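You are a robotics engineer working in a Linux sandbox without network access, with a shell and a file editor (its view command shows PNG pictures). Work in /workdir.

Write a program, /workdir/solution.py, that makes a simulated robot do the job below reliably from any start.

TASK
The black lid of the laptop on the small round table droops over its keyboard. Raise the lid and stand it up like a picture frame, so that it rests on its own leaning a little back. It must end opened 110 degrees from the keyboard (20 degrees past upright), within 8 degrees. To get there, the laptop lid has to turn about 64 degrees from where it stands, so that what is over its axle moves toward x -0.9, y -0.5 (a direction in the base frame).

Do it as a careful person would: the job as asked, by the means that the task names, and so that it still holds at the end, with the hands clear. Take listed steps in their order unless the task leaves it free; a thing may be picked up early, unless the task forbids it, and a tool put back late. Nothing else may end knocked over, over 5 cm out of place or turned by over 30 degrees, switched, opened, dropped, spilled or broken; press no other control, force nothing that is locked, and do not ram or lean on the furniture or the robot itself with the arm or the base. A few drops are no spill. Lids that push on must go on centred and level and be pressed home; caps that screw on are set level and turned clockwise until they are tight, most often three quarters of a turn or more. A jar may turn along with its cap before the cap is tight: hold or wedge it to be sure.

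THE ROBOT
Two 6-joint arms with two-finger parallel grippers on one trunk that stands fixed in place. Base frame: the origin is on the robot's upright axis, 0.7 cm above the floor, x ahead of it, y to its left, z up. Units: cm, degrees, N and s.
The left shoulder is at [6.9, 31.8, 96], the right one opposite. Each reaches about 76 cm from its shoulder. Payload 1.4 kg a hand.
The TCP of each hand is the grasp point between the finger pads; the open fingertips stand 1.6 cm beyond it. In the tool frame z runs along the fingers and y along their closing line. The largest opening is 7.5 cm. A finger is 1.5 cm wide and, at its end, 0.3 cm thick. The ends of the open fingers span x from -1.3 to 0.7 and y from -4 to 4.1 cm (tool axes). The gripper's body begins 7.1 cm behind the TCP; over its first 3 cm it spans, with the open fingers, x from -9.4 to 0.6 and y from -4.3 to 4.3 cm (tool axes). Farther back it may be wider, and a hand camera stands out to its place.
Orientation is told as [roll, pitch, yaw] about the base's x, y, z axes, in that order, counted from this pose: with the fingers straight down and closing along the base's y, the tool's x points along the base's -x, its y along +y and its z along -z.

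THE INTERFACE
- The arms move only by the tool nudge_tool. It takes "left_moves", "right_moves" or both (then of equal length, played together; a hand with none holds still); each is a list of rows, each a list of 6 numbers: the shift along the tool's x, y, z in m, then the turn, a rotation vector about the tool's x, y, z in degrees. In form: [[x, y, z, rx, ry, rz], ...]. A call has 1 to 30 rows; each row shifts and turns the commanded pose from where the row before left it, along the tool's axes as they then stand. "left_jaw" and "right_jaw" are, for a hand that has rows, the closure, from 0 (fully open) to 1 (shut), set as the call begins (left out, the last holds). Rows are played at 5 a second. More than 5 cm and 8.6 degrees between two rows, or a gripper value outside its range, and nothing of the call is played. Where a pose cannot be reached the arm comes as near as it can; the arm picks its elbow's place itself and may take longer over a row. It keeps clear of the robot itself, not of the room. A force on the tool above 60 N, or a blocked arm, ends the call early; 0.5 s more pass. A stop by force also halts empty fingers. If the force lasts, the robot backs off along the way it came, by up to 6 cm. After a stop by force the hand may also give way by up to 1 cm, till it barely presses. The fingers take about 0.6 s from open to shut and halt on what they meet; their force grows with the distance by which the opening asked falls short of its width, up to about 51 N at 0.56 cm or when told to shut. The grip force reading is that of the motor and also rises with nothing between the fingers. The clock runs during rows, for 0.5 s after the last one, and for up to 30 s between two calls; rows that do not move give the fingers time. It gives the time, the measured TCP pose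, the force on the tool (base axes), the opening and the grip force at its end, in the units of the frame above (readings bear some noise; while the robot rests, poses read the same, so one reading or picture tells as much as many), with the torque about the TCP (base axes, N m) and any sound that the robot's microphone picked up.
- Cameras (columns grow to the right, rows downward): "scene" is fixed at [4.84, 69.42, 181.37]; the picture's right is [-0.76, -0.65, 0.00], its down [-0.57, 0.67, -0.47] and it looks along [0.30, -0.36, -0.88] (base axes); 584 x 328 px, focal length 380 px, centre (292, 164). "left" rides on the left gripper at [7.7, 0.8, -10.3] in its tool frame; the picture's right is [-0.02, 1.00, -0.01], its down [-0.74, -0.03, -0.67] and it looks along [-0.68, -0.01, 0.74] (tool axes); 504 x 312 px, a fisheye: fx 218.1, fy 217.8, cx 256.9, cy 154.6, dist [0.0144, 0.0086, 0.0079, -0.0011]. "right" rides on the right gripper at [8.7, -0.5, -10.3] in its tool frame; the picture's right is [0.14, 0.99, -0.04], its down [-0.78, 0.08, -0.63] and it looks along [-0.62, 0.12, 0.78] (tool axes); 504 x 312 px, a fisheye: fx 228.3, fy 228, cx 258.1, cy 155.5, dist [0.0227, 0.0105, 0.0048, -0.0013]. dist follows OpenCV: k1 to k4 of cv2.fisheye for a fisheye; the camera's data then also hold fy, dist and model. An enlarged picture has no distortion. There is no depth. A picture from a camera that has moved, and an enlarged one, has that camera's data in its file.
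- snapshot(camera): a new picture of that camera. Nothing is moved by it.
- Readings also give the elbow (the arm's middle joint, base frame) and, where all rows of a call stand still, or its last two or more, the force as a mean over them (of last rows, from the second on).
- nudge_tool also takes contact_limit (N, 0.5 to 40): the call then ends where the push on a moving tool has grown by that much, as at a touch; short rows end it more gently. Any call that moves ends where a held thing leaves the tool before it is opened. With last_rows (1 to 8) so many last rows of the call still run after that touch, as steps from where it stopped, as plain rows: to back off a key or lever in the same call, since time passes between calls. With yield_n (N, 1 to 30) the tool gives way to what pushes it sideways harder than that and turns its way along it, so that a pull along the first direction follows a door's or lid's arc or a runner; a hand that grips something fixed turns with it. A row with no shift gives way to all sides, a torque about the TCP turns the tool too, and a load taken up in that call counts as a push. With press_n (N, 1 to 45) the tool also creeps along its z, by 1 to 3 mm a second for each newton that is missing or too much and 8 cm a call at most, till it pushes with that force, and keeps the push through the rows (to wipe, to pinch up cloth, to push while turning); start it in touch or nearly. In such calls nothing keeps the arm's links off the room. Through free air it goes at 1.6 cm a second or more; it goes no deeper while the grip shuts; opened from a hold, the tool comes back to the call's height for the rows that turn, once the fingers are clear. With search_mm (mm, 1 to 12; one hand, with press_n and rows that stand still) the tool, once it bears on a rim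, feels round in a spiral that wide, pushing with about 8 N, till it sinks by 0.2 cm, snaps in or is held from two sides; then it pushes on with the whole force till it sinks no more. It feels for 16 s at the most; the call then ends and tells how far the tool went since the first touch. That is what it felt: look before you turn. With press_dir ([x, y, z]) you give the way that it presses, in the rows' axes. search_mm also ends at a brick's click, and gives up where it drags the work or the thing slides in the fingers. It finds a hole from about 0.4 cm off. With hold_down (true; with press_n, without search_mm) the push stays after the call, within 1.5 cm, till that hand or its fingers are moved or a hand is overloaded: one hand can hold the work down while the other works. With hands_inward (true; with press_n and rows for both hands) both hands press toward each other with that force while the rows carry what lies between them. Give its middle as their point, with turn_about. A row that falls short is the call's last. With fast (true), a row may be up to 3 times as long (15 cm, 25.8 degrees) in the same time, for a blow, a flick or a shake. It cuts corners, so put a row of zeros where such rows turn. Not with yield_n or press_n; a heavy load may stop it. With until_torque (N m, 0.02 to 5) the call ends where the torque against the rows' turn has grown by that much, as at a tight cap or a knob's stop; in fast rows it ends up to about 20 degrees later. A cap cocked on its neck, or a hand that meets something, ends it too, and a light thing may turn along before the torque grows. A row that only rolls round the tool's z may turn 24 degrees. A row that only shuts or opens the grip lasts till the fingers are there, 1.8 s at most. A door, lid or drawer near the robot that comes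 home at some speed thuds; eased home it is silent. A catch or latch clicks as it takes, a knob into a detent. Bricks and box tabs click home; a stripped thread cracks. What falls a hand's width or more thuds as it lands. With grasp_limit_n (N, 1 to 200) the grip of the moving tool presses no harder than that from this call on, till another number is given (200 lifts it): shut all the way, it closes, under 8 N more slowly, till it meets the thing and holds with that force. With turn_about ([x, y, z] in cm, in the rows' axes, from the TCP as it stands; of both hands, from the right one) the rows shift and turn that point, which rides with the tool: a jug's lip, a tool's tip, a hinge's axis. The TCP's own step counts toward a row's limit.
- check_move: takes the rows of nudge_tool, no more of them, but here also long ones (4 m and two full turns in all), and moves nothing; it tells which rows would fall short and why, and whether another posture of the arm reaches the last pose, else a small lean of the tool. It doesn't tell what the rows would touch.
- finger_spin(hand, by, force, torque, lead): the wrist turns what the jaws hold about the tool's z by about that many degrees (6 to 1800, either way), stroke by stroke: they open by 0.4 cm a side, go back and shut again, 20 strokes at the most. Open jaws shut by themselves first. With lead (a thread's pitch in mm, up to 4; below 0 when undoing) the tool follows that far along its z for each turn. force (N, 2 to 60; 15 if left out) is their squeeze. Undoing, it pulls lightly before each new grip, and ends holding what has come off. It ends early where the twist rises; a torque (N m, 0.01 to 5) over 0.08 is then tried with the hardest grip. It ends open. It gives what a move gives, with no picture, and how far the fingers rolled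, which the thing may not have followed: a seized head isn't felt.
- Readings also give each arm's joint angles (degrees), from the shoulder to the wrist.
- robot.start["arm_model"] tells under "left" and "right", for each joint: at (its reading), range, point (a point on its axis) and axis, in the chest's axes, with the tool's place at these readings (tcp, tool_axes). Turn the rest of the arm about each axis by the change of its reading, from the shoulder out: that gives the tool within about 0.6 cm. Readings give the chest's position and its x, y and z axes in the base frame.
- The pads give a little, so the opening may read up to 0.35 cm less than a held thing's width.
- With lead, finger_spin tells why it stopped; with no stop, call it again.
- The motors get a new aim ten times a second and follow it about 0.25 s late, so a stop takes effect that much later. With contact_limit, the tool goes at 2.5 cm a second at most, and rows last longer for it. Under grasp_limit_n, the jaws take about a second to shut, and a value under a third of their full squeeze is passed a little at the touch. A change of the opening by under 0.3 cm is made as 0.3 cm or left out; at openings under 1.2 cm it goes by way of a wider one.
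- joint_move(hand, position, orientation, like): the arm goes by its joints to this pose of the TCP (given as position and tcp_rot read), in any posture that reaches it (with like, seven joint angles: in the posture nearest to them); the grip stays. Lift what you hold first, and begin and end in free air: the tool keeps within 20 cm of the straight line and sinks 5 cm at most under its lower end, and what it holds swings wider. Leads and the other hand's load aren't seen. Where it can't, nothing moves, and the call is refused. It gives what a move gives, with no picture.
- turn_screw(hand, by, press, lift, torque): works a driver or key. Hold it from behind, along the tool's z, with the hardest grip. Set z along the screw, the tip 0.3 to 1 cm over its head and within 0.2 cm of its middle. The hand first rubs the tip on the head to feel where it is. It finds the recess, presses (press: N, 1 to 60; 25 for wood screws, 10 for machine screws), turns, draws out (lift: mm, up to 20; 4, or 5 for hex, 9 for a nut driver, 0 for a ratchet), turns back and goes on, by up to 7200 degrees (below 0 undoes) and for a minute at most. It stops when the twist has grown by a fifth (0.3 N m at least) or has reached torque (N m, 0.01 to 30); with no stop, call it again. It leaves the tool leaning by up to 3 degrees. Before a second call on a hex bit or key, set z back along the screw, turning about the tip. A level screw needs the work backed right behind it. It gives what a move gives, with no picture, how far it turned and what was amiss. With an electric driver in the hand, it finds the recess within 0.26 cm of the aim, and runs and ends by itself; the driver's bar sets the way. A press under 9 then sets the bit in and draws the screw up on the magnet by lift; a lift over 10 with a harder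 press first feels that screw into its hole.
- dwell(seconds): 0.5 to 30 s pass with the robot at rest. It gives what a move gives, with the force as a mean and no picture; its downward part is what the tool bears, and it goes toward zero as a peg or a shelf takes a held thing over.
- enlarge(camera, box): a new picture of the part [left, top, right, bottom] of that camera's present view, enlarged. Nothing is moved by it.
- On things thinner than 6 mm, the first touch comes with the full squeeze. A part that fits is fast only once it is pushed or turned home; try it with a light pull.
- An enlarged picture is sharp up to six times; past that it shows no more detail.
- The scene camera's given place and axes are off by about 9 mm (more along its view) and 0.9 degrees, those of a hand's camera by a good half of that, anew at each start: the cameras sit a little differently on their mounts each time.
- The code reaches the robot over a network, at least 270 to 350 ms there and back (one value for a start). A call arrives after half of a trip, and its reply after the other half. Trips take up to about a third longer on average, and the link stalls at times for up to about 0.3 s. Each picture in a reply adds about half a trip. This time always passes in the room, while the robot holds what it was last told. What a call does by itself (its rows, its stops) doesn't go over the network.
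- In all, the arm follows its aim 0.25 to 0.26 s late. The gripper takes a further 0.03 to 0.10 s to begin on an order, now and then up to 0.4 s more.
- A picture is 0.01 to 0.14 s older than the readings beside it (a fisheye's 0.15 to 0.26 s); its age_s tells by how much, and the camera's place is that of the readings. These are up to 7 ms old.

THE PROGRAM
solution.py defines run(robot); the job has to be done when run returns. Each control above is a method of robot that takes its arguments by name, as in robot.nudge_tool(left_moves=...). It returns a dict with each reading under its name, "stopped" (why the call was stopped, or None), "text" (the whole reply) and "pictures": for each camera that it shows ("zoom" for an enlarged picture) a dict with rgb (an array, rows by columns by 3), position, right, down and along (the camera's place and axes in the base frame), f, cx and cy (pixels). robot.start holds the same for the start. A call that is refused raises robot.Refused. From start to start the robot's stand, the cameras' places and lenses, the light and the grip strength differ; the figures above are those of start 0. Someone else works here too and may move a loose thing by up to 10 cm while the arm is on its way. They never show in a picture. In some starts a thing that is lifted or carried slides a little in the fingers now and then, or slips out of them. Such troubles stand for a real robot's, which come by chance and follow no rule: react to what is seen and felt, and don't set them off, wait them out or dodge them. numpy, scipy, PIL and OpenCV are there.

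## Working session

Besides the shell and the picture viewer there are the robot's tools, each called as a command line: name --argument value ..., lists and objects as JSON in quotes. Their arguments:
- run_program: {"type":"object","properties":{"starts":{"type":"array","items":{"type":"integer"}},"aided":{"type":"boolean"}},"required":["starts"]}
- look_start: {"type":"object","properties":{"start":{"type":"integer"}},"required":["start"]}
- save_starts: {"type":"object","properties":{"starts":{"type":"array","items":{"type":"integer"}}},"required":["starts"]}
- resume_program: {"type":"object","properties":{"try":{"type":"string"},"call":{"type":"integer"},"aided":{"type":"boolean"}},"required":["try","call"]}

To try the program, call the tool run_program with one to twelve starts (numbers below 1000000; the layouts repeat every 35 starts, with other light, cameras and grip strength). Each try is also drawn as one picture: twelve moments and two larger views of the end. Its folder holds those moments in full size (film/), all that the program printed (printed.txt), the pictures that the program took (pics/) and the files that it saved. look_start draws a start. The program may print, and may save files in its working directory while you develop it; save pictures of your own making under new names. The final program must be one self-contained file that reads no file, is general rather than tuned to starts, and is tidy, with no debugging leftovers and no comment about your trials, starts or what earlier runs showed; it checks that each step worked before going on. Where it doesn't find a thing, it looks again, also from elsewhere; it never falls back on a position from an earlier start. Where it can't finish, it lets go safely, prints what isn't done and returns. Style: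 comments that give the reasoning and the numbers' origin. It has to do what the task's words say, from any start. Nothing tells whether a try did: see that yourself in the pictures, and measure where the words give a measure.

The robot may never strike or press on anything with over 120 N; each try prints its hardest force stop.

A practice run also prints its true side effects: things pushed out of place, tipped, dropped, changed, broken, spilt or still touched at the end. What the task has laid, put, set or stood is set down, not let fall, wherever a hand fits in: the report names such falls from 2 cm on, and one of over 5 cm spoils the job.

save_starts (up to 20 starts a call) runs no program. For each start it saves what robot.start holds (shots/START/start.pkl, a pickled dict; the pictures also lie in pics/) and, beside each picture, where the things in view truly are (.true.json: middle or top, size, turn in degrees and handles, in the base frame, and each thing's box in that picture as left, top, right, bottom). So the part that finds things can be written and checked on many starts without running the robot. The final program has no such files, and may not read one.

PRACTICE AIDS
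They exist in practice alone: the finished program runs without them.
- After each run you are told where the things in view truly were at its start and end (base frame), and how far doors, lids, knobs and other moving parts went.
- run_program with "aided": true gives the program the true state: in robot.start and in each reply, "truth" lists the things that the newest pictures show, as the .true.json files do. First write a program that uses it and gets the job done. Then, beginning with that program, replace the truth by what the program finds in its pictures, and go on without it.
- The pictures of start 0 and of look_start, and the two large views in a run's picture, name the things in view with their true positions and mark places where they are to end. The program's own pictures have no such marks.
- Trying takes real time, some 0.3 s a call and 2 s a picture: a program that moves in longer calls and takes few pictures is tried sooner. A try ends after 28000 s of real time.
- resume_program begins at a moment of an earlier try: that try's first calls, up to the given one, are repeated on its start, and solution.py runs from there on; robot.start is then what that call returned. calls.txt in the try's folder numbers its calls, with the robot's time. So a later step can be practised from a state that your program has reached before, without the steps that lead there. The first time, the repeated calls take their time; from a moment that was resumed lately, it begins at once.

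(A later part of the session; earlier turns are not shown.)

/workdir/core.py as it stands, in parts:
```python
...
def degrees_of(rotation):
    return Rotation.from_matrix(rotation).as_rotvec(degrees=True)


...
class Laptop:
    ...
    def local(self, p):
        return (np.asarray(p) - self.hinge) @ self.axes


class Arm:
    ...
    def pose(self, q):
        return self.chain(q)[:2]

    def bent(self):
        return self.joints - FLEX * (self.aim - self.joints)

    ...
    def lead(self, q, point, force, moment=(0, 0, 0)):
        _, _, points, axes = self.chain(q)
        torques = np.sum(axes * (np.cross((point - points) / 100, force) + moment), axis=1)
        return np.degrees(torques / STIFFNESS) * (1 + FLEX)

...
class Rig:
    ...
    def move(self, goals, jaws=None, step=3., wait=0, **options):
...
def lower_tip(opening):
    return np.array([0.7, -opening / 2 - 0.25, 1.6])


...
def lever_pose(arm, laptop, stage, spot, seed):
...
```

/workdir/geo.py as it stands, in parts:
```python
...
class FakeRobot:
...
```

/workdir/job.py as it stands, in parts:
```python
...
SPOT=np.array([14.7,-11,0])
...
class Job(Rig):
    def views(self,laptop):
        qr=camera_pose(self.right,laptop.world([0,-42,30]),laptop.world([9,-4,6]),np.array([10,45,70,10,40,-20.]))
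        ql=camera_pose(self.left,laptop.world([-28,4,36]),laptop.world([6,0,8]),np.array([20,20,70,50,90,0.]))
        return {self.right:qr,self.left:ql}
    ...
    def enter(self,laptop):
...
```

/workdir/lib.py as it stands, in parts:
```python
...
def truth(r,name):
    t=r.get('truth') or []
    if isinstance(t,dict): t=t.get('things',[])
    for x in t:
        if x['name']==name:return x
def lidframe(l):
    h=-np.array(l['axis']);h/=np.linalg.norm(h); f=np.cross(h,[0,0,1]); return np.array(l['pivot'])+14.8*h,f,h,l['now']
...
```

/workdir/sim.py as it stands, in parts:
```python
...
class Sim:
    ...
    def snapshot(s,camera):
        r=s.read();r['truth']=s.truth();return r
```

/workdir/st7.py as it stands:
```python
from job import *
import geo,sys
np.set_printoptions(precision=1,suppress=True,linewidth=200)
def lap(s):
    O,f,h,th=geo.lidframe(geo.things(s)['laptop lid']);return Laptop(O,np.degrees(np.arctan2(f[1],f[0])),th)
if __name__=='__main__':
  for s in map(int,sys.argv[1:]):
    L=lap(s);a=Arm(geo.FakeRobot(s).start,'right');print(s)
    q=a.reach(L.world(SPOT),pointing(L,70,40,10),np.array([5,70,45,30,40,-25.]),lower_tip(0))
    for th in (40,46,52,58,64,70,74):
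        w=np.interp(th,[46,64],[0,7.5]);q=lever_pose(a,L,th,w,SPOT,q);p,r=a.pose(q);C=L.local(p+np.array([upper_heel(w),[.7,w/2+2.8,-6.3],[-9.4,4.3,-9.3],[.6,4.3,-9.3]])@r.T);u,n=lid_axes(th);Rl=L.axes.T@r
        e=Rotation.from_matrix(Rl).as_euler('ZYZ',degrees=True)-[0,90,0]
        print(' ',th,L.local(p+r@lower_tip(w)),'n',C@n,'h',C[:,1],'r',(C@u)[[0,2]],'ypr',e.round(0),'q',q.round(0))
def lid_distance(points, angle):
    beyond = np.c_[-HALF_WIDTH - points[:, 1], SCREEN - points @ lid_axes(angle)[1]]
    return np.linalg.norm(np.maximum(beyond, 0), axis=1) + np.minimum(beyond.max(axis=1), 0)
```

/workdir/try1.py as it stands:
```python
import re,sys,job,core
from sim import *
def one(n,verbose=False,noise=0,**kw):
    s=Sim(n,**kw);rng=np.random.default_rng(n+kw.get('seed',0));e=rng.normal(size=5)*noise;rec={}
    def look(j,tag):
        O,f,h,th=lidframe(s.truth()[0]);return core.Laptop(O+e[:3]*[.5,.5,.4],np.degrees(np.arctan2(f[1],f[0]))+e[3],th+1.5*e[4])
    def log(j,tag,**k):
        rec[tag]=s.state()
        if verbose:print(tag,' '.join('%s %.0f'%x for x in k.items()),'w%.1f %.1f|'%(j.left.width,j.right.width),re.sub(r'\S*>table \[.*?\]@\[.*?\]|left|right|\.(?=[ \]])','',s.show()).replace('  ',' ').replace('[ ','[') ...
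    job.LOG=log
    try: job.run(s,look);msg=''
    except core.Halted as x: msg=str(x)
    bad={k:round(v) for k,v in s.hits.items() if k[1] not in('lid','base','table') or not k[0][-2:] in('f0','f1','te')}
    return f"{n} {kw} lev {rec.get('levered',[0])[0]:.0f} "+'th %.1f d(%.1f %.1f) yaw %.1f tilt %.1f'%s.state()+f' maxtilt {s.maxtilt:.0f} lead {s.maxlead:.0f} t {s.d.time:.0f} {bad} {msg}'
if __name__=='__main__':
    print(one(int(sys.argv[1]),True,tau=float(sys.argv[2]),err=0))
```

View /workdir/start0/pics/000_scene.png

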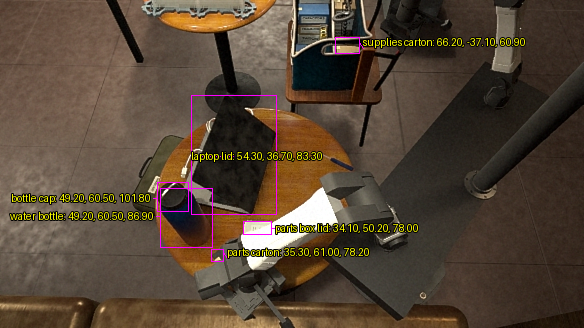

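```bash
cd /workdir && time python try1.py 8 3 2>&1 | cut -c1-260
```

```text
inserted  w-0.0 0.0| th 50.5 d(0.0 0.0) yaw 0.0 tilt 0.0 
seated lag 1 f -1 z -0 w-0.0 -0.0| th 50.5 d(-0.0 0.0) yaw 0.0 tilt 0.0 f1>base [1  2 -10]@[15 -12 -0]
jack lag 1 f -2 z -0 w-0.0 4.4| th 50.5 d(-0.0 0.0) yaw -0.0 tilt 0.0 f1>base [-2  1 -18]@[15 -12 -0]
jack lag 0 f -2 z -0 w-0.0 5.9| th 50.5 d(-0.0 0.0) yaw -0.1 tilt 0.0 f1>base [-2  1 -18]@[15 -12 -0]
jack lag 0 f -2 z -0 w-0.0 7.4| th 50.5 d(-0.0 0.0) yaw -0.1 tilt 0.0 f0>lid [-2 1 1]@[10 -13 12] f1>base [-2  1 -19]@[15 -12 -0]
lever s 200 back 2 roll 0 hold 0 lag 1 f -1 z -0 w-0.0 -0.0| th 50.5 d(-0.0 -0.0) yaw -0.1 tilt 0.0 f0>base [3 -0 -1]@[0 -8 -1] f1>base [-2  1 -14]@[15 -12 -0]
lever s 233 back 2 roll 12 hold 0 lag 1 f -1 z -0 w-0.0 -0.0| th 50.5 d(-0.0 -0.0) yaw -0.2 tilt 0.0 f0>base [3 -0 -1]@[0 -8 -1] f1>base [-1  1 -15]@[15 -12 -0]
lever s 267 back 3 roll 23 hold 0 lag 1 f -1 z -0 w-0.0 -0.0| th 50.5 d(-0.0 -0.0) yaw -0.2 tilt 0.0 f0>base [4 -0 -0]@[0 -8 -1] f1>base [-1  1 -16]@[15 -12 -0]
lever s 300 back 3 roll 32 hold 0 lag 1 f -1 z -0 w-0.0 -0.0| th 50.5 d(-0.0 -0.0) yaw -0.2 tilt 0.0 f0>base [4 -0 -0]@[0 -8 -1] plate>lid [-3 1 3]@[12 -13 15] f1>base [-1 -0 -17]@[15 -12 -0]
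lever s 334 back 4 roll 43 hold 0 lag 3 f -1 z -0 w-0.0 1.3| th 51.0 d(-0.0 -0.0) yaw -0.2 tilt 0.0 f0>base [4 -1 -1]@[0 -8 -1] plate>lid [-11  2  6]@[12 -13 16] f1>base [2 -1 -20]@[15 -12 -0]
lever s 367 back 6 roll 78 hold 1 lag 4 f -1 z -0 w-0.0 2.6| th 52.3 d(-0.0 -0.0) yaw -0.3 tilt 0.0 f0>base [9 -1 -2]@[0 -8 -1] plate>lid [-16  1  6]@[12 -13 16] f1>base [2 -1 -21]@[15 -12 -0]
lever s 400 back 9 roll 123 hold 1 lag 3 f -1 z -0 w-0.0 4.0| th 54.4 d(-0.1 -0.0) yaw -0.4 tilt 0.0 f0>base [10 -1 -2]@[0 -8 -1] plate>lid [-17  1  5]@[11 -13 16] f1>base [2 -1 -20]@[15 -12 -0]
lever s 434 back 12 roll 159 hold 2 lag 3 f -1 z -0 w-0.0 5.2| th 56.3 d(-0.1 -0.1) yaw -0.4 tilt 0.0 f0>base [13 -1 -2]@[-0 -8 -1] plate>lid [-17  1  5]@[10 -13 16] f1>base [1 -0 -20]@[15 -12 -0]
lever s 467 back 14 roll 189 hold 2 lag 3 f -1 z -0 w-0.0 6.2| th 58.7 d(-0.1 -0.1) yaw -0.4 tilt 0.0 f0>base [14 -1 -2]@[-0 -8 -1] f0>lid [-19  2  5]@[8 -10 14] f1>base [2 -2 -21]@[15 -12 -0]
lever s 501 back 16 roll 220 hold 2 lag 2 f 0 z -0 w-0.0 7.4| th 62.6 d(-0.1 -0.1) yaw -0.4 tilt 0.0 f0>base [16 -1 -2]@[-0 -8 -1] f0>lid [-20  2  3]@[7 -10 15] f1>base [2 -2 -20]@[15 -12 -0]
lever s 534 back 18 roll 247 hold 2 lag 2 f 0 z -0 w-0.0 7.4| th 64.4 d(-0.1 -0.1) yaw -0.4 tilt 0.0 f0>base [14 0 0]@[-0 -8 -1] f0>lid [-21  1  3]@[6 -10 14] f1>base [2 -1 -20]@[15 -12 -0]
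lever s 567 back 20 roll 272 hold 3 lag 2 f 0 z -0 w-0.0 7.3| th 66.3 d(-0.1 -0.1) yaw -0.4 tilt 0.0 f0>base [15 0 0]@[-0 -8 -1] f0>lid [-22 -0  2]@[6 -10 14] f1>base [2  0 -20]@[15 -12 -0]
lever s 600 back 21 roll 293 hold 3 lag 2 f 0 z -0 w-0.0 7.3| th 68.2 d(-0.1 -0.1) yaw -0.4 tilt 0.0 f0>base [17 0 -0]@[-0 -8 -1] f0>lid [-23 -1  2]@[5 -10 13] f1>base [3  1 -20]@[15 -12 -0]
levered  w0.0 7.5| th 68.2 d(-0.1 -0.0) yaw -0.4 tilt 0.0 f1>base [2  1 -15]@[15 -12 -0]
straddle skew 69 w 7 est 69 w7.5 7.5| th 68.1 d(-0.0 -0.0) yaw -0.4 tilt 0.0 f0>lid [-0 -0 -0]@[8 1 21] f1>lid [1 -0 -1]@[5 1 14] f1>base [3  1 -26]@[15 -12 -0]
pull plan 68 tau 156 est 72 w5.7 7.5| th 71.5 d(-0.0 -0.0) yaw -0.4 tilt 0.0 f0>lid [-47  1 -10]@[7 1 21] f1>lid [44 -1 -0]@[4 1 16] f1>base [3  1 -25]@[15 -12 -0]
pull plan 72 tau 116 est 74 w5.7 7.5| th 73.3 d(-0.0 -0.0) yaw -0.4 tilt 0.0 f0>lid [-49  0 -12]@[6 2 21] f1>lid [45 -0 1]@[4 1 16] f1>base [3  1 -25]@[15 -12 -0]
pull plan 76 tau 92 est 76 w4.8 7.5| th 75.4 d(-0.0 -0.0) yaw -0.4 tilt 0.0 f0>lid [-48 -1 -14]@[6 2 22] f1>lid [47 -0 3]@[4 1 17] f1>base [3  1 -25]@[15 -12 -0]
pull plan 80 tau 99 est 78 w0.0 7.5| th 74.9 d(0.0 0.0) yaw -0.4 tilt 0.0 f1>base [3  0 -25]@[15 -12 -0]
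relaxed est 78 w0.0 7.5| th 74.9 d(0.0 0.0) yaw -0.4 tilt 0.0 f1>base [3  0 -25]@[15 -12 -0]
off  w7.5 7.5| th 74.9 d(0.3 0.1) yaw -0.9 tilt 0.0 f1>base [1  1 -12]@[15 -12 -0]
pulled  w7.5 7.5| th 74.9 d(0.3 0.1) yaw -0.9 tilt 0.0 f1>base [1  1 -12]@[15 -12 -0]
straddle skew 60 w 7 est 75 w7.5 7.5| th 74.9 d(0.3 0.1) yaw -1.0 tilt 0.0 f0>lid [-3 1 -1]@[6 0 22] f1>lid [3 -0 -0]@[3 1 14] f1>base [3  0 -25]@[15 -12 -0]
pull plan 75 tau 49 est 79 w5.8 7.5| th 78.8 d(0.3 0.1) yaw -0.9 tilt 0.0 f0>lid [-40  2 -16]@[5 1 22] f1>lid [37 -1 5]@[3 1 15] f1>base [3  0 -25]@[15 -12 -0]
pull plan 79 tau 9 est 82 w5.8 7.5| th 82.1 d(0.3 0.1) yaw -0.9 tilt 0.0 f0>lid [-38  3 -19]@[3 1 22] f1>lid [37 -2 7]@[2 1 16] f1>base [3  0 -25]@[15 -12 -0]
pull plan 83 tau 0 est 86 w5.8 7.5| th 85.7 d(0.3 0.1) yaw -0.9 tilt 0.0 f0>lid [-39  2 -20]@[2 1 22] f1>lid [39 -1 6]@[1 1 16] f1>base [3  0 -25]@[15 -12 -0]
pull plan 87 tau 0 est 90 w5.8 7.5| th 89.3 d(0.3 0.1) yaw -0.9 tilt 0.0 f0>lid [-40  0 -21]@[0 1 22] f1>lid [41 -0 7]@[-0 1 16] f1>base [3  0 -25]@[15 -12 -0]
pull plan 91 tau 0 est 93 w5.8 7.5| th 93.0 d(0.3 0.1) yaw -0.9 tilt 0.0 f0>lid [-41 -1 -22]@[-1 2 22] f1>lid [44 0 7]@[-1 1 16] f1>base [3  0 -25]@[15 -12 -0]
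pull plan 95 tau 0 est 97 w5.8 7.5| th 96.8 d(0.3 0.1) yaw -0.9 tilt 0.0 f0>lid [-43 -2 -23]@[-2 2 22] f1>lid [48 0 6]@[-2 1 15] f1>base [3  0 -25]@[15 -12 -0]
relaxed est 98 w5.3 7.5| th 98.0 d(0.3 0.1) yaw -0.8 tilt 0.0 f0>lid [-35  1 -24]@[-3 1 22] f1>lid [34 -1 17]@[-3 1 16] f1>base [3  0 -25]@[15 -12 -0]
off  w7.5 7.5| th 98.2 d(0.3 0.1) yaw -0.8 tilt 0.0 f1>base [1  1 -12]@[15 -12 -0]
pulled  w7.5 7.5| th 98.2 d(0.3 0.1) yaw -0.8 tilt 0.0 f1>base [1  1 -12]@[15 -12 -0]
straddle skew 25 w 2 est 107 w7.5 7.5| th 98.2 d(0.3 0.1) yaw -0.8 tilt 0.0 f1>base [3  0 -25]@[15 -12 -0]
pull plan 98 tau 0 est 98 w2.4 7.5| th 98.1 d(0.4 0.1) yaw -0.8 tilt 0.0 f0>lid [-28  4 -26]@[-3 1 22] f1>lid [25 -3 19]@[-3 1 18] f1>base [3  0 -25]@[15 -12 -0]
pull plan 102 tau 0 est 102 w2.4 7.5| th 101.5 d(0.4 0.1) yaw -0.8 tilt 0.0 f0>lid [-30  3 -24]@[-4 1 22] f1>lid [27 -1 17]@[-4 1 18] f1>base [3  0 -25]@[15 -12 -0]
pull plan 106 tau 10 est 105 w2.4 7.5| th 105.1 d(0.4 0.1) yaw -0.8 tilt 0.0 f0>lid [-29  3 -25]@[-6 1 21] f1>lid [26 -1 18]@[-5 1 17] f1>base [3  0 -25]@[15 -12 -0]
pull plan 110 tau 25 est 109 w2.4 7.5| th 108.7 d(0.4 0.1) yaw -0.8 tilt 0.0 f0>lid [-28  2 -26]@[-7 1 21] f1>lid [25 -0 19]@[-6 1 17] f1>base [3  0 -25]@[15 -12 -0]
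pull plan 110 tau 43 est 109 w2.4 7.5| th 108.8 d(0.3 0.1) yaw -0.8 tilt 0.0 f0>lid [-27  1 -27]@[-7 1 21] f1>lid [24 1 20]@[-6 1 17] f1>base [3  0 -25]@[15 -12 -0]
pull plan 110 tau 60 est 109 w2.4 7.5| th 108.8 d(0.3 0.1) yaw -0.8 tilt 0.0 f0>lid [-27  0 -27]@[-7 1 21] f1>lid [25 1 20]@[-6 1 17] f1>base [3  0 -25]@[15 -12 -0]
pull plan 110 tau 77 est 109 w2.4 7.5| th 108.9 d(0.3 0.1) yaw -0.8 tilt 0.0 f0>lid [-27  0 -27]@[-7 1 21] f1>lid [25 1 20]@[-6 1 17] f1>base [3  0 -25]@[15 -12 -0]
pull plan 110 tau 92 est 109 w2.4 7.5| th 109.0 d(0.3 0.1) yaw -0.8 tilt 0.0 f0>lid [-27  0 -27]@[-7 1 21] f1>lid [25 1 20]@[-6 1 17] f1>base [3  0 -25]@[15 -12 -0]
relaxed est 109 w2.4 7.5| th 109.0 d(0.3 0.1) yaw -0.8 tilt 0.0 f0>lid [-25  1 -28]@[-7 1 21] f1>lid [22 -1 25]@[-6 1 17] f1>base [3  0 -25]@[15 -12 -0]
off  w7.5 7.5| th 109.0 d(0.3 0.1) yaw -0.8 tilt 0.0 f1>base [1  1 -12]@[15 -12 -0]
pulled  w7.5 7.5| th 109.0 d(0.3 0.1) yaw -0.8 tilt 0.0 f1>base [1  1 -12]@[15 -12 -0]
end  w-0.0 0.0| th 109.0 d(0.3 0.1) yaw -0.8 tilt 0.0 
8 {'tau': 3.0, 'err': 0} lev 68 th 109.0 d(0.3 0.1) yaw -0.8 tilt 0.0 maxtilt 0 lead 17 t 118 {} 
real	0m6.081s
user	0m5.830s
sys	0m0.150s
```

```bash
cd /workdir && cat > batch.py <<'E'
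import os;os.environ['OMP_NUM_THREADS']='1';os.environ['OPENBLAS_NUM_THREADS']='1'
import sys,multiprocessing as mp,try1,numpy as np
def w(a):
    try: return try1.one(a[0],noise=a[2],tau=a[1],err=a[2],seed=a[3])
    except Exception as e:
        import traceback;return f'{a} EXC {traceback.format_exc()[-300:]}'
if __name__=='__main__':
    S=eval(sys.argv[1]);T=eval(sys.argv[2]);E=float(sys.argv[3]);seed=int(sys.argv[4]) if len(sys.argv)>4 else 0
    with mp.Pool(2) as p:
        for r in p.imap(w,[(s,T[(i+seed)%len(T)],E,seed) for i,s in enumerate(S)]): print(r.replace("'",""),flush=True)
E
time python batch.py "[s for s in range(35) if s not in (0,7,9,19)]" "[.6,1.6,3]" 1
```

```text
1 {tau: 0.6, err: 1.0, seed: 0} lev 73 th 113.5 d(0.0 0.1) yaw -0.4 tilt 0.0 maxtilt 0 lead 17 t 136 {} 
2 {tau: 1.6, err: 1.0, seed: 0} lev 68 th 109.9 d(-0.1 0.0) yaw -0.1 tilt 0.0 maxtilt 0 lead 17 t 84 {} 
3 {tau: 3, err: 1.0, seed: 0} lev 66 th 62.3 d(0.8 -0.4) yaw -6.1 tilt 0.0 maxtilt 0 lead 21 t 139 {} 
4 {tau: 0.6, err: 1.0, seed: 0} lev 69 th 111.0 d(-0.0 0.0) yaw -0.1 tilt 0.0 maxtilt 0 lead 18 t 92 {} 
5 {tau: 1.6, err: 1.0, seed: 0} lev 72 th 112.7 d(-0.1 0.0) yaw -0.9 tilt 0.0 maxtilt 0 lead 18 t 172 {} 
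6 {tau: 3, err: 1.0, seed: 0} lev 65 th 109.8 d(0.4 0.1) yaw 1.1 tilt 0.0 maxtilt 0 lead 20 t 94 {} 
8 {tau: 0.6, err: 1.0, seed: 0} lev 73 th 111.5 d(0.4 0.0) yaw -0.5 tilt 0.0 maxtilt 0 lead 16 t 106 {} 
10 {tau: 1.6, err: 1.0, seed: 0} lev 67 th 114.3 d(0.0 0.0) yaw 0.2 tilt 0.0 maxtilt 0 lead 20 t 146 {} 
11 {tau: 3, err: 1.0, seed: 0} lev 69 th 106.4 d(-0.2 0.1) yaw -0.8 tilt 0.0 maxtilt 0 lead 19 t 152 {} 
12 {tau: 0.6, err: 1.0, seed: 0} lev 69 th 112.7 d(0.1 0.0) yaw 0.1 tilt 0.0 maxtilt 0 lead 20 t 159 {} 
13 {tau: 1.6, err: 1.0, seed: 0} lev 64 th 109.5 d(0.3 0.1) yaw 0.8 tilt 0.0 maxtilt 0 lead 19 t 90 {} 
14 {tau: 3, err: 1.0, seed: 0} lev 67 th 109.4 d(0.1 0.1) yaw 0.2 tilt 0.0 maxtilt 0 lead 20 t 92 {} 
15 {tau: 0.6, err: 1.0, seed: 0} lev 71 th 111.8 d(-0.2 -0.0) yaw -0.3 tilt 0.0 maxtilt 0 lead 17 t 87 {} 
16 {tau: 1.6, err: 1.0, seed: 0} lev 65 th 113.8 d(-0.1 0.1) yaw -0.1 tilt 0.0 maxtilt 0 lead 20 t 168 {(rightmotor, lid): 9} 
17 {tau: 3, err: 1.0, seed: 0} lev 67 th 111.5 d(0.0 0.0) yaw -0.2 tilt 0.0 maxtilt 0 lead 19 t 97 {} 
18 {tau: 0.6, err: 1.0, seed: 0} lev 71 th 117.3 d(-0.0 0.1) yaw -1.0 tilt 0.0 maxtilt 0 lead 17 t 160 {} 
20 {tau: 1.6, err: 1.0, seed: 0} lev 71 th 112.8 d(-0.3 -0.0) yaw -1.2 tilt 0.0 maxtilt 0 lead 16 t 114 {} 
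21 {tau: 3, err: 1.0, seed: 0} lev 68 th 111.7 d(0.0 0.0) yaw 0.0 tilt 0.0 maxtilt 0 lead 21 t 102 {} 
22 {tau: 0.6, err: 1.0, seed: 0} lev 73 th 113.2 d(0.1 0.1) yaw -0.0 tilt 0.0 maxtilt 0 lead 16 t 170 {} 
23 {tau: 1.6, err: 1.0, seed: 0} lev 71 th 113.5 d(-0.3 0.0) yaw -0.9 tilt 0.0 maxtilt 0 lead 17 t 144 {} 
24 {tau: 3, err: 1.0, seed: 0} lev 62 th 108.1 d(0.4 0.1) yaw 0.9 tilt 0.0 maxtilt 0 lead 19 t 92 {} 
25 {tau: 0.6, err: 1.0, seed: 0} lev 73 th 113.0 d(0.5 0.1) yaw -1.0 tilt 0.0 maxtilt 0 lead 18 t 110 {} 
26 {tau: 1.6, err: 1.0, seed: 0} lev 70 th 113.1 d(0.1 0.2) yaw -2.0 tilt 0.0 maxtilt 0 lead 17 t 163 {} 
27 {tau: 3, err: 1.0, seed: 0} lev 65 th 105.5 d(0.3 0.0) yaw -0.2 tilt 0.0 maxtilt 0 lead 20 t 104 {} 
28 {tau: 0.6, err: 1.0, seed: 0} lev 73 th 112.2 d(-0.1 0.1) yaw -0.2 tilt 0.0 maxtilt 0 lead 16 t 82 {} 
29 {tau: 1.6, err: 1.0, seed: 0} lev 71 th 111.9 d(0.0 0.0) yaw -0.1 tilt 0.0 maxtilt 0 lead 18 t 86 {} 
30 {tau: 3, err: 1.0, seed: 0} lev 66 th 108.8 d(0.3 0.1) yaw 0.6 tilt 0.0 maxtilt 0 lead 19 t 94 {} 
31 {tau: 0.6, err: 1.0, seed: 0} lev 70 th 113.4 d(-0.1 0.0) yaw -0.2 tilt 0.0 maxtilt 0 lead 19 t 173 {} 
32 {tau: 1.6, err: 1.0, seed: 0} lev 67 th 109.0 d(0.1 0.1) yaw -0.0 tilt 0.0 maxtilt 0 lead 19 t 108 {} 
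33 {tau: 3, err: 1.0, seed: 0} lev 67 th 62.8 d(-0.1 -0.7) yaw -8.7 tilt 0.0 maxtilt 0 lead 21 t 142 {} 
34 {tau: 0.6, err: 1.0, seed: 0} lev 65 th 111.8 d(-0.0 -0.0) yaw -0.2 tilt 0.0 maxtilt 0 lead 20 t 125 {(rightmotor, lid): 8} 
real	1m21.205s
user	2m38.554s
sys	0m0.334s
```

```bash
cd /workdir && cat > aided.py <<'E'
import sys; sys.path.insert(0,'/workdir')
import pickle, numpy as np, job, core
from lib import truth, lidframe
def run(robot):
    data=[];first={};lines=[]
    def look(j,tag):
        got=None
        if tag=='start': rs=[robot.start]
        else: rs=[robot.snapshot(camera=c) for c in {'near':['right','left'],'hook':['left']}.get(tag,['scene','left','right'])]
        for r in rs:
            got=truth(r,'laptop lid') or got
        data.append(dict(tag=tag,pics={c:p for r in rs for c,p in r['pictures'].items()},lid=got,joints=(j.left.joints,j.right.joints),aims=(j.left.aim,j.right.aim),widths=(j.left.width,j.right.width),things=[r.get('truth') for r in rs]))
        pickle.dump(data,open('data.pkl','wb'))
        if not got: return None
        O,f,h,th=lidframe(got);L=core.Laptop(O,np.degrees(np.arctan2(f[1],f[0])),th);first.setdefault('L',L)
        d=first['L'].local(O);s=f'{tag} th {th:.1f} d({d[0]:.1f} {d[1]:.1f}) yaw {L.yaw-first["L"].yaw:.1f}'
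        lines.append(s)
        if tag in('start','between','end'):print(s)
        return L
    def log(j,tag,**k):
        lines.append(tag+' '+' '.join('%s %.0f'%x for x in k.items())+' w%.1f %.1f'%(j.left.width,j.right.width)+f' F {j.left.force.round(0)} {j.right.force.round(0)}')
    job.LOG=log
    try: job.run(robot,look)
    except core.Halted as x: print('HALTED',x)
    finally: open('log.txt','w').write('\n'.join(lines)+'\n')
E
cp aided.py solution.py
```

```text
(no output)
```

run_program --starts '[8,36]' --aided true

```text
start 8: the program ran to its end; ended at 218 s after 122 calls; force stops 0; side effects: none; picture: runs/018_start8/film.png
truly, at the start (base frame, cm): laptop lid middle [62.9, -11.0, 85.1], turned to 50.5 degrees (shut 0.0, open 130.0); laptop cable plug middle [60.7, -26.5, 75.5], turned 164.0 degrees; adapter lead middle [60.8, -32.6, 75.0]; small screwdriver middle [39.6, -6.1, 75.4], turned 140.0 degrees; parts carton middle [62.7, 21.1, 79.6], turned 75.0 degrees; parts box lid middle [60.1, 11.9, 79.4], turned 77.0 degrees; small parts box middle [60.1, 11.9, 77.1], turned 77.0 degrees; small screwdriver middle [34.8, 1.3, 75.4], turned -67.0 degrees; laptop middle [67.5, -12.3, 75.5], turned 164.0 degrees; water bottle middle [75.0, 11.0, 88.3], turned 54.0 degrees; usb cable middle [77.4, -24.0, 74.4]; bottle cap middle [75.0, 11.0, 103.1], turned 54.0 degrees
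truly, at the end (base frame, cm): laptop lid middle [60.1, -10.0, 86.6], turned to 66.3 degrees (shut 0.0, open 130.0); adapter lead middle [60.4, -32.4, 75.1]; laptop cable plug middle [60.2, -26.2, 75.5], turned 163.0 degrees; small screwdriver middle [39.6, -6.1, 75.4], turned 140.0 degrees; small screwdriver middle [34.8, 1.3, 75.4], turned -67.0 degrees; usb adapter middle [64.6, -36.1, 71.8], turned 16.0 degrees; parts box lid middle [60.1, 11.9, 79.4], turned 77.0 degrees; bottle cap middle [75.0, 11.0, 103.1], turned 54.0 degrees; small parts box middle [60.1, 11.9, 77.1], turned 77.0 degrees; laptop middle [67.3, -12.2, 75.5], turned 163.0 degrees; usb cable middle [77.4, -24.5, 74.2]; parts carton middle [62.7, 21.1, 79.6], turned 75.0 degrees; water bottle middle [75.0, 11.0, 88.3], turned 54.0 degrees
truly, parts that move: laptop lid turns from 0 (shut) to 130 (open) degrees: 50.5 at the start, 50.2 to 66.5 on the way, 66.3 at the end
start th 50.5 d(0.0 0.0) yaw 0.0
between th 64.7 d(-0.4 0.1) yaw -1.1
between th 66.4 d(-0.5 0.1) yaw -0.5
between th 65.9 d(-0.4 0.1) yaw -1.1
between th 66.3 d(-0.3 0.2) yaw -1.3
between th 66.3 d(-0.3 0.2) yaw -1.1
end th 66.3 d(-0.2 0.4) yaw -1.3

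start 36: the program ran to its end; ended at 140 s after 66 calls; force stops 0; side effects: none; picture: runs/018_start36/film.png
truly, at the start (base frame, cm): laptop lid middle [59.5, -9.8, 85.4], turned to 62.9 degrees (shut 0.0, open 130.0); parts carton middle [59.4, 22.8, 78.1], turned 93.0 degrees; laptop cable plug middle [59.5, -25.8, 74.5], turned 165.0 degrees; adapter lead middle [59.6, -31.9, 74.0]; parts box lid middle [57.4, 12.2, 78.3], turned 99.0 degrees; small parts box middle [57.4, 12.2, 76.1], turned 99.0 degrees; small screwdriver middle [33.9, 4.4, 74.4], turned -121.0 degrees; small screwdriver middle [32.5, -1.7, 74.4], turned 71.0 degrees; laptop middle [66.1, -11.6, 74.4], turned 165.0 degrees; usb cable middle [72.5, -22.5, 74.2]; water bottle middle [72.9, 11.6, 87.3], turned 109.0 degrees; bottle cap middle [72.9, 11.6, 102.1], turned 109.0 degrees
truly, at the end (base frame, cm): laptop lid middle [50.7, -7.4, 85.3], turned to 112.9 degrees (shut 0.0, open 130.0); adapter lead middle [59.9, -32.0, 73.9]; laptop cable plug middle [60.0, -25.9, 74.5], turned 165.0 degrees; small screwdriver middle [32.5, -1.7, 74.4], turned 71.0 degrees; small screwdriver middle [33.9, 4.4, 74.4], turned -121.0 degrees; usb adapter middle [63.7, -35.2, 70.3], turned 0.0 degrees; parts box lid middle [57.4, 12.2, 78.3], turned 99.0 degrees; bottle cap middle [72.9, 11.6, 102.1], turned 109.0 degrees; small parts box middle [57.4, 12.2, 76.1], turned 99.0 degrees; usb cable middle [73.0, -22.9, 74.0]; laptop middle [66.5, -11.6, 74.4], turned 165.0 degrees; water bottle middle [72.9, 11.6, 87.3], turned 109.0 degrees; parts carton middle [59.4, 22.8, 78.1], turned 93.0 degrees
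truly, parts that move: laptop lid turns from 0 (shut) to 130 (open) degrees: 62.9 at the start, 62.7 to 112.9 on the way, 112.9 at the end
start th 62.9 d(0.0 0.0) yaw 0.0
between th 92.5 d(0.3 -0.1) yaw 0.7
between th 112.8 d(0.3 -0.1) yaw 0.7
end th 112.9 d(0.3 -0.1) yaw 0.7
```

```bash
cd /workdir && ls runs | tail -3 && cat runs/018_start8/log.txt | cut -c1-150 && echo ---- && cat runs/018_start36/log.txt | cut -c1-150
```

```text
017_start8
018_start36
018_start8
start th 50.5 d(0.0 0.0) yaw 0.0
views th 50.5 d(0.0 0.0) yaw 0.0
near th 50.5 d(0.0 0.0) yaw 0.0
inserted  w0.0 0.0 F [-3.  4.  4.] [-7.  1.  2.]
seated lag -0 f 4 z 8 w0.0 0.0 F [-9.  6.  7.] [-0. -3. 12.]
jack lag -0 f 3 z 1 w0.0 4.4 F [-8.  4.  7.] [ 3. -4. 17.]
jack lag -1 f 3 z 1 w0.0 5.8 F [-8.  5.  7.] [-3. -1. 16.]
jack lag -1 f 3 z 1 w0.0 7.3 F [-8.  5.  7.] [ 4. -3. 18.]
lever s 200 back 2 roll 0 hold 0 lag 4 f -13 z -0 w0.0 0.0 F [-8.  5.  7.] [ 2. -1. 16.]
lever s 233 back 0 roll 39 hold 0 lag -3 f 8 z -1 w0.0 0.0 F [-9.  5.  7.] [ 2.  0. 13.]
lever s 267 back 7 roll 9 hold 0 lag 12 f -45 z -2 w0.0 0.0 F [-4.  3.  4.] [ 4. -1. 16.]
lever s 267 back 0 roll 69 hold 1 lag -5 f 15 z 1 w0.0 0.0 F [-4.  3.  4.] [ 1.  1. 14.]
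lever s 300 back 10 roll 19 hold 1 lag 16 f -47 z -1 w0.0 0.0 F [-6.  4.  3.] [ 2.  1. 17.]
lever s 300 back 1 roll 79 hold 1 lag -6 f 16 z 1 w0.0 0.0 F [-1.  4.  4.] [ 1.  0. 14.]
lever s 334 back 11 roll 29 hold 1 lag 13 f -39 z -2 w0.0 1.2 F [-5.  2.  2.] [ 6.  1. 16.]
lever s 334 back 2 roll 89 hold 1 lag -5 f 12 z 1 w0.0 1.3 F [-0.  0.  4.] [-2.  1. 14.]
lever s 367 back 12 roll 39 hold 1 lag 14 f -43 z -3 w0.0 2.6 F [-8.  6.  5.] [ 6.  1. 16.]
lever s 367 back 2 roll 99 hold 1 lag -5 f 11 z -0 w0.0 2.7 F [1. 0. 3.] [-1.  0. 14.]
lever s 400 back 12 roll 49 hold 0 lag 13 f -45 z -3 w0.0 3.9 F [-6.  2.  2.] [ 4.  0. 16.]
lever s 400 back 3 roll 109 hold 1 lag -5 f 9 z 0 w0.0 4.0 F [-2.  2.  4.] [-5.  1. 15.]
lever s 434 back 13 roll 59 hold 1 lag 9 f -35 z -3 w0.0 4.9 F [-8.  4.  3.] [ 2. -2. 17.]
lever s 434 back 4 roll 119 hold 1 lag -4 f 7 z 1 w0.0 5.1 F [-1.  2.  3.] [ 3.  0. 13.]
lever s 467 back 14 roll 71 hold 1 lag 2 f -11 z -3 w0.0 6.2 F [-10.   7.   4.] [ 1. -1. 16.]
lever s 501 back 6 roll 91 hold 1 lag -0 f 1 z -2 w0.0 7.4 F [-4.  5.  4.] [ 2. -1. 16.]
lever s 534 back 11 roll 89 hold 1 lag 3 f -1 z -2 w0.0 7.4 F [-5.  2.  4.] [ 9. -2. 15.]
lever s 567 back 11 roll 118 hold 1 lag 3 f 3 z -2 w0.0 7.3 F [-6.  2.  4.] [13. -2. 15.]
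lever s 600 back 15 roll 147 hold 1 lag 3 f 4 z -2 w0.0 7.3 F [-6.  0.  1.] [ 5.  1. 14.]
lever s 600 back 17 roll 180 hold 2 lag 2 f 4 z -2 w0.0 7.3 F [-11.   3.   1.] [ 7.  0. 15.]
lever s 600 back 18 roll 207 hold 2 lag 2 f 4 z -2 w0.0 7.3 F [-12.   2.   2.] [17. -2. 16.]
lever s 600 back 20 roll 231 hold 2 lag 2 f 4 z -2 w0.0 7.3 F [-12.   2.   2.] [ 7. -0. 16.]
between th 64.7 d(-0.4 0.1) yaw -1.1
levered  w0.0 7.5 F [-4.  3. -4.] [ 6. -1. 15.]
hook th 64.7 d(-0.4 0.1) yaw -1.1
straddle skew 74 w 7 est 62 w7.5 7.5 F [10. -7.  0.] [ 4. -0. 23.]
pull plan 65 tau 125 est 63 w4.9 7.5 F [-2.  4.  3.] [ 2.  1. 23.]
pull plan 69 tau 147 est 64 w1.6 7.5 F [-0.  3.  3.] [ 2.  1. 24.]
pull plan 73 tau 207 est 68 w0.0 7.5 F [ 4. -5. -1.] [ 1.  0. 23.]
relaxed est 68 w0.0 7.5 F [-0.  1.  0.] [ 2.  0. 23.]
off  w7.5 7.5 F [ 7. -5.  1.] [ 3. -0. 12.]
between th 66.4 d(-0.5 0.1) yaw -0.5
pulled  w7.5 7.5 F [ 5. -4.  3.] [ 4. -0. 13.]
hook th 66.4 d(-0.5 0.1) yaw -0.5
straddle skew 70 w 7 est 65 w7.5 7.5 F [ 6. -4.  1.] [-2.  1. 22.]
pull plan 66 tau 103 est 65 w1.6 7.5 F [ 3. -0.  7.] [-2.  1. 24.]
pull plan 70 tau 118 est 67 w0.0 7.5 F [-10.   7.  -2.] [-2.  2. 23.]
relaxed est 67 w0.0 7.5 F [ 4. -2.  0.] [-1.  0. 23.]
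off  w7.5 7.5 F [ 8. -7.  1.] [-5.  0. 13.]
between th 65.9 d(-0.4 0.1) yaw -1.1
pulled  w7.5 7.5 F [-4.  5. -6.] [-5.  1. 14.]
hook th 65.9 d(-0.4 0.1) yaw -1.1
straddle skew 72 w 7 est 65 w7.5 7.5 F [ 8. -7.  0.] [ 2. -0. 24.]
pull plan 66 tau 59 est 65 w5.1 7.5 F [-1.  4.  5.] [ 3.  0. 22.]
pull plan 70 tau 69 est 65 w1.4 7.5 F [ 7. -3.  4.] [ 2. -0. 21.]
pull plan 70 tau 129 est 65 w0.0 7.5 F [ 2. -2.  1.] [ 2.  0. 23.]
relaxed est 65 w0.0 7.5 F [ 0. -0.  0.] [ 1.  1. 23.]
off  w7.5 7.5 F [ 7. -6.  1.] [-0.  1. 13.]
between th 66.3 d(-0.3 0.2) yaw -1.3
pulled  w7.5 7.5 F [ 8. -8.  6.] [-1.  1. 13.]
hook th 66.2 d(-0.3 0.2) yaw -1.3
straddle skew 72 w 7 est 64 w7.5 7.5 F [11. -8. -0.] [-4.  1. 23.]
pull plan 66 tau 65 est 65 w6.2 7.5 F [ 6. -2.  5.] [-2. -0. 23.]
pull plan 70 tau 90 est 64 w3.0 7.5 F [13. -6.  2.] [-2. -0. 23.]
pull plan 70 tau 150 est 67 w0.0 7.5 F [ 5. -4.  2.] [-2. -1. 24.]
relaxed est 67 w0.0 7.5 F [-2.  2. -0.] [-2.  1. 23.]
off  w7.5 7.5 F [ 7. -6.  1.] [ 3. -1. 13.]
between th 66.3 d(-0.3 0.2) yaw -1.1
pulled  w7.5 7.5 F [ 6. -6.  3.] [ 5. -1. 12.]
hook th 66.3 d(-0.3 0.2) yaw -1.1
straddle skew 71 w 7 est 65 w7.5 7.5 F [-8.  7. -1.] [ 3.  0. 23.]
pull plan 66 tau 75 est 65 w5.9 7.5 F [-0.  3.  4.] [ 2.  0. 22.]
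pull plan 70 tau 99 est 65 w3.0 7.5 F [-3.  5.  4.] [ 2.  0. 23.]
pull plan 70 tau 159 est 67 w0.0 7.5 F [-2.  3. -0.] [ 2.  0. 23.]
relaxed est 67 w0.0 7.5 F [ 4. -2.  1.] [ 3. -1. 24.]
off  w7.4 7.5 F [ 8. -8.  1.] [ 3.  1. 13.]
end th 66.3 d(-0.2 0.4) yaw -1.3
end  w0.0 0.0 F [ 8. -7.  5.] [ 6. -4.  3.]
----
start th 62.9 d(0.0 0.0) yaw 0.0
views th 62.9 d(0.0 0.0) yaw 0.0
near th 62.9 d(0.0 0.0) yaw 0.0
inserted  w0.0 0.0 F [-6.  6.  7.] [-11.   1.   3.]
seated lag 1 f 0 z 6 w0.0 0.0 F [-11.   6.  11.] [-2. -1. 12.]
lever s 200 back 2 roll 0 hold 0 lag 5 f -16 z -0 w0.0 0.0 F [-10.   6.   9.] [-4.  2. 16.]
lever s 233 back 0 roll 50 hold 1 lag -5 f 18 z 0 w0.0 0.0 F [-10.   6.   9.] [ 5. -1. 12.]
lever s 267 back 9 roll 0 hold 0 lag 24 f -87 z -1 w0.0 0.0 F [-12.   6.  10.] [ 1. -0. 17.]
lever s 267 back 0 roll 60 hold 1 lag -5 f 15 z 1 w0.0 0.0 F [-10.   4.  10.] [-3.  1. 13.]
lever s 300 back 10 roll 10 hold 1 lag 25 f -93 z -1 w0.0 0.0 F [-12.   5.   8.] [ 5. -1. 18.]
lever s 300 back 1 roll 70 hold 1 lag -6 f 16 z -1 w0.0 0.0 F [-6.  1.  9.] [ 4.  0. 12.]
lever s 334 back 10 roll 20 hold 0 lag 22 f -86 z -1 w0.0 1.2 F [-14.   6.  10.] [ 4. -0. 18.]
lever s 334 back 1 roll 80 hold 1 lag -5 f 11 z 1 w0.0 1.3 F [-8.  3.  9.] [-2.  1. 13.]
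lever s 367 back 11 roll 30 hold 1 lag 19 f -76 z 0 w0.0 2.6 F [-15.   6.  10.] [-2.  1. 18.]
lever s 367 back 2 roll 90 hold 1 lag -4 f 9 z 0 w0.0 2.7 F [-9.  3.  9.] [-5.  1. 14.]
lever s 400 back 12 roll 41 hold 1 lag 14 f -60 z -1 w0.0 3.8 F [-15.   6.  10.] [ 4. -2. 18.]
lever s 400 back 3 roll 101 hold 1 lag -4 f 5 z 1 w0.0 4.0 F [-8.  3.  9.] [-4.  0. 14.]
lever s 434 back 13 roll 55 hold 1 lag 10 f -46 z -1 w0.0 5.0 F [-16.   6.  10.] [ 9. -2. 18.]
lever s 434 back 3 roll 115 hold 1 lag -5 f 7 z 1 w0.0 5.2 F [-7.  1.  9.] [ 4. -1. 14.]
lever s 467 back 13 roll 65 hold 1 lag 8 f -39 z -1 w0.0 6.2 F [-17.   7.  10.] [ 7. -2. 18.]
lever s 467 back 4 roll 125 hold 1 lag -3 f 2 z -0 w0.0 6.3 F [-7.  2. 10.] [-5.  2. 14.]
lever s 501 back 15 roll 88 hold 1 lag 6 f -37 z -0 w0.0 7.3 F [-20.  11.  10.] [10. -2. 17.]
lever s 501 back 6 roll 148 hold 1 lag -2 f -5 z 1 w0.0 7.5 F [-10.   3.  10.] [-3. -0. 16.]
lever s 534 back 17 roll 123 hold 1 lag 8 f -45 z -0 w0.0 7.4 F [-20.   7.   9.] [ 7. -1. 17.]
lever s 534 back 8 roll 183 hold 2 lag -2 f -12 z 0 w0.0 7.5 F [-12.   5.  10.] [-5.  0. 15.]
lever s 567 back 20 roll 164 hold 2 lag 9 f -55 z -1 w0.0 7.4 F [-23.   9.   9.] [10. -2. 18.]
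lever s 567 back 11 roll 224 hold 2 lag -1 f -21 z 1 w0.0 7.5 F [-12.   2.   8.] [ 4. -0. 16.]
lever s 600 back 23 roll 215 hold 2 lag 10 f -64 z -0 w0.0 7.4 F [-22.   5.   8.] [ 6. -0. 20.]
lever s 600 back 14 roll 275 hold 3 lag 3 f -38 z 1 w0.0 7.5 F [-16.   6.   9.] [-4.  1. 19.]
lever s 600 back 24 roll 303 hold 3 lag 8 f -63 z -1 w0.0 7.4 F [-26.   9.   9.] [11. -3. 20.]
lever s 600 back 20 roll 363 hold 4 lag 4 f -56 z 0 w0.0 7.5 F [-22.   7.   8.] [-1.  1. 19.]
lever s 600 back 23 roll 412 hold 4 lag 4 f -59 z -1 w0.0 7.5 F [-20.   6.   6.] [-0. -1. 20.]
between th 92.5 d(0.3 -0.1) yaw 0.7
levered  w0.0 7.5 F [-6.  5. -5.] [-0.  0. 14.]
hook th 92.5 d(0.3 -0.1) yaw 0.7
straddle skew 30 w 3 est 100 w7.5 7.5 F [-3.  3. -2.] [-2.  0. 23.]
pull plan 92 tau 210 est 106 w0.6 7.5 F [ 5. -6.  8.] [-2.  0. 24.]
pull plan 96 tau 170 est 111 w0.6 7.5 F [-1. -3.  9.] [-2.  1. 24.]
relaxed est 112 w0.5 7.5 F [ 5. -5.  3.] [-1.  0. 23.]
off  w7.5 7.5 F [ 5. -4.  1.] [ 2. -1. 13.]
between th 112.8 d(0.3 -0.1) yaw 0.7
pulled  w7.5 7.5 F [-2.  3. -4.] [ 2. -1. 12.]
end th 112.9 d(0.3 -0.1) yaw 0.7
end  w0.4 0.0 F [-1.  1. -1.] [ 5. -3.  2.]
```

View /workdir/runs/018_start8/film.png

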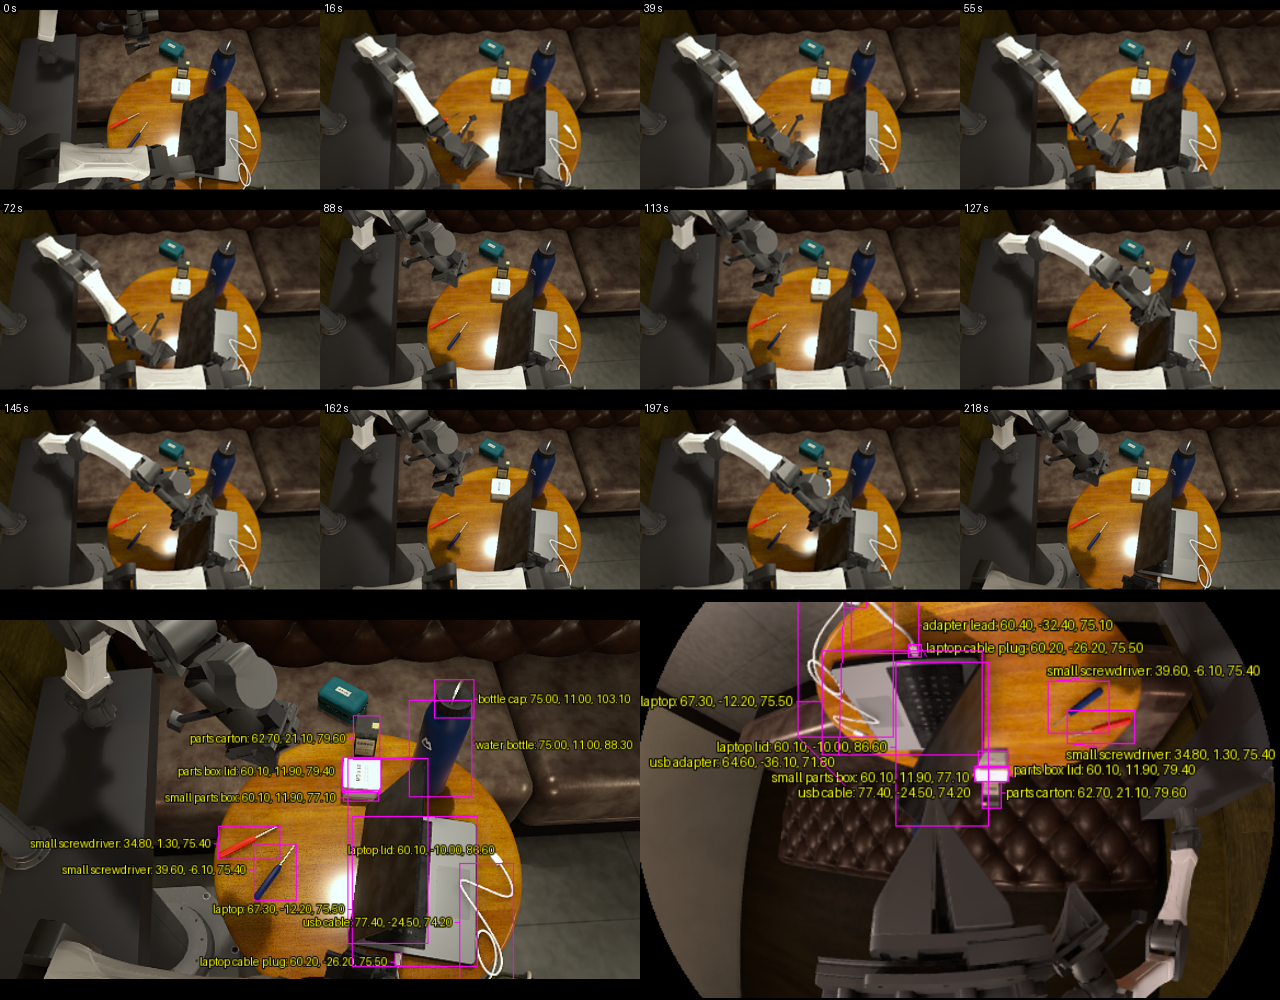

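```bash
cd /workdir && cat > st10.py <<'E'
from st7 import *
L=lap(36);a=Arm(geo.FakeRobot(36).start,'right')
q=np.array([5,70,45,20,45,25.])
np.set_printoptions(precision=2)
for st in (0,2,2.67,4,5,6):
    q,w=lever_pose(a,L,st,SPOT,q);p,r=a.pose(q);t=p+r@lower_tip(w)
    C=[]
    for F,M in [(e,np.zeros(3)) for e in np.eye(3)]+[(np.zeros(3),np.array([0,-1.,0]))]:
        dq=a.lead(q,t,L.axes@F*.01,L.axes@M*.01);p1,r1=a.pose(q+dq);C.append(np.r_[(p1+r1@lower_tip(w)-t)@L.axes,degrees_of(r1@r.T)@L.axes[:,1]]*100)
    print(st,q.round(0));print(np.array(C))
E
python st10.py; cat runs/018_start36/calls.txt | sed -n 14,26p | cut -c1-300
```

```text
0 [-9. 84. 39. 19. 34. 22.]
[[  0.6   -0.22   0.2   -1.43]
 [ -0.22   0.5    0.16   0.02]
 [  0.2    0.16   0.78  -0.76]
 [  2.5   -0.04   1.33 -12.24]]
2 [ -5.  81.  32.  37.  43. -20.]
[[  0.75  -0.19   0.3   -1.85]
 [ -0.19   0.62   0.22  -0.05]
 [  0.3    0.22   0.74  -0.86]
 [  3.23   0.1    1.51 -11.35]]
2.67 [ -4.  84.  24.  46.  44. -36.]
[[  0.78  -0.17   0.31  -1.92]
 [ -0.17   0.66   0.23  -0.1 ]
 [  0.31   0.23   0.73  -0.89]
 [  3.36   0.17   1.55 -11.17]]
4 [ -3.  79.  33.  48.  42. -51.]
[[  0.82  -0.13   0.37  -2.02]
 [ -0.13   0.7    0.25  -0.2 ]
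 [  0.37   0.25   0.73  -1.02]
 [  3.52   0.35   1.78 -11.28]]
5 [ -2.  71.  47.  41.  42. -52.]
[[  0.86  -0.12   0.44  -2.07]
 [ -0.12   0.74   0.27  -0.26]
 [  0.44   0.27   0.76  -1.19]
 [  3.62   0.46   2.07 -11.28]]
6 [ -2.  71.  48.  44.  44. -66.]
[[  0.85  -0.1    0.45  -2.04]
 [ -0.1    0.75   0.27  -0.31]
 [  0.45   0.27   0.76  -1.22]
 [  3.56   0.54   2.13 -10.97]]
14 27.9 s nudge_tool
15 30.4 s nudge_tool
16 33.2 s nudge_tool
17 35.7 s nudge_tool
18 38.5 s nudge_tool
19 41.2 s nudge_tool
20 44.0 s nudge_tool
21 46.7 s nudge_tool
22 49.5 s nudge_tool
23 52.2 s nudge_tool
24 55.0 s nudge_tool
25 57.7 s nudge_tool
26 60.4 s nudge_tool
```

```bash
cd /workdir && cat > exp3.py <<'E'
import sys; sys.path.insert(0,'/workdir')
from job import *
from lib import truth, lidframe
np.set_printoptions(precision=1,suppress=True)
def run(robot):
    j=Job(robot);j.look=lambda t:None;right=j.right;left=j.left
    O,f,h,th=lidframe(truth(robot.start,'laptop lid'));L=Laptop(O,np.degrees(np.arctan2(f[1],f[0])),th)
    j.move(j.views(L),{left:0,right:0})
    q=j.enter(L);out=open('log.txt','w')
    def push(q,back,down,wait=1):
        p,r=right.pose(q)
        j.move({right:q+right.lead(q,p+r@lower_tip(0),L.axes@[-back,0,-down])},step=1.5,wait=wait)
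        p1,r1=right.pose(right.bent())
        print(back,down,wait,'tip',L.local(p1+r1@lower_tip(0)),'F',right.force@L.axes,'dq',right.aim-right.joints,file=out,flush=True)
    for st in (0,2.5):
        q=lever_pose(right,L,st,SPOT+[0,0,.7],q)[0];push(q,0,0)
        for b,d,w in [(0,14,1),(0,14,15),(2,14,1),(2,14,15),(4,14,1),(4,14,15),(6,14,1),(6,14,15),(3,14,1),(0,14,1),(-3,14,1),(-3,14,15),(0,0,1)]: push(q,b,d,w)
E
cp exp3.py solution.py
```

```text
(no output)
```

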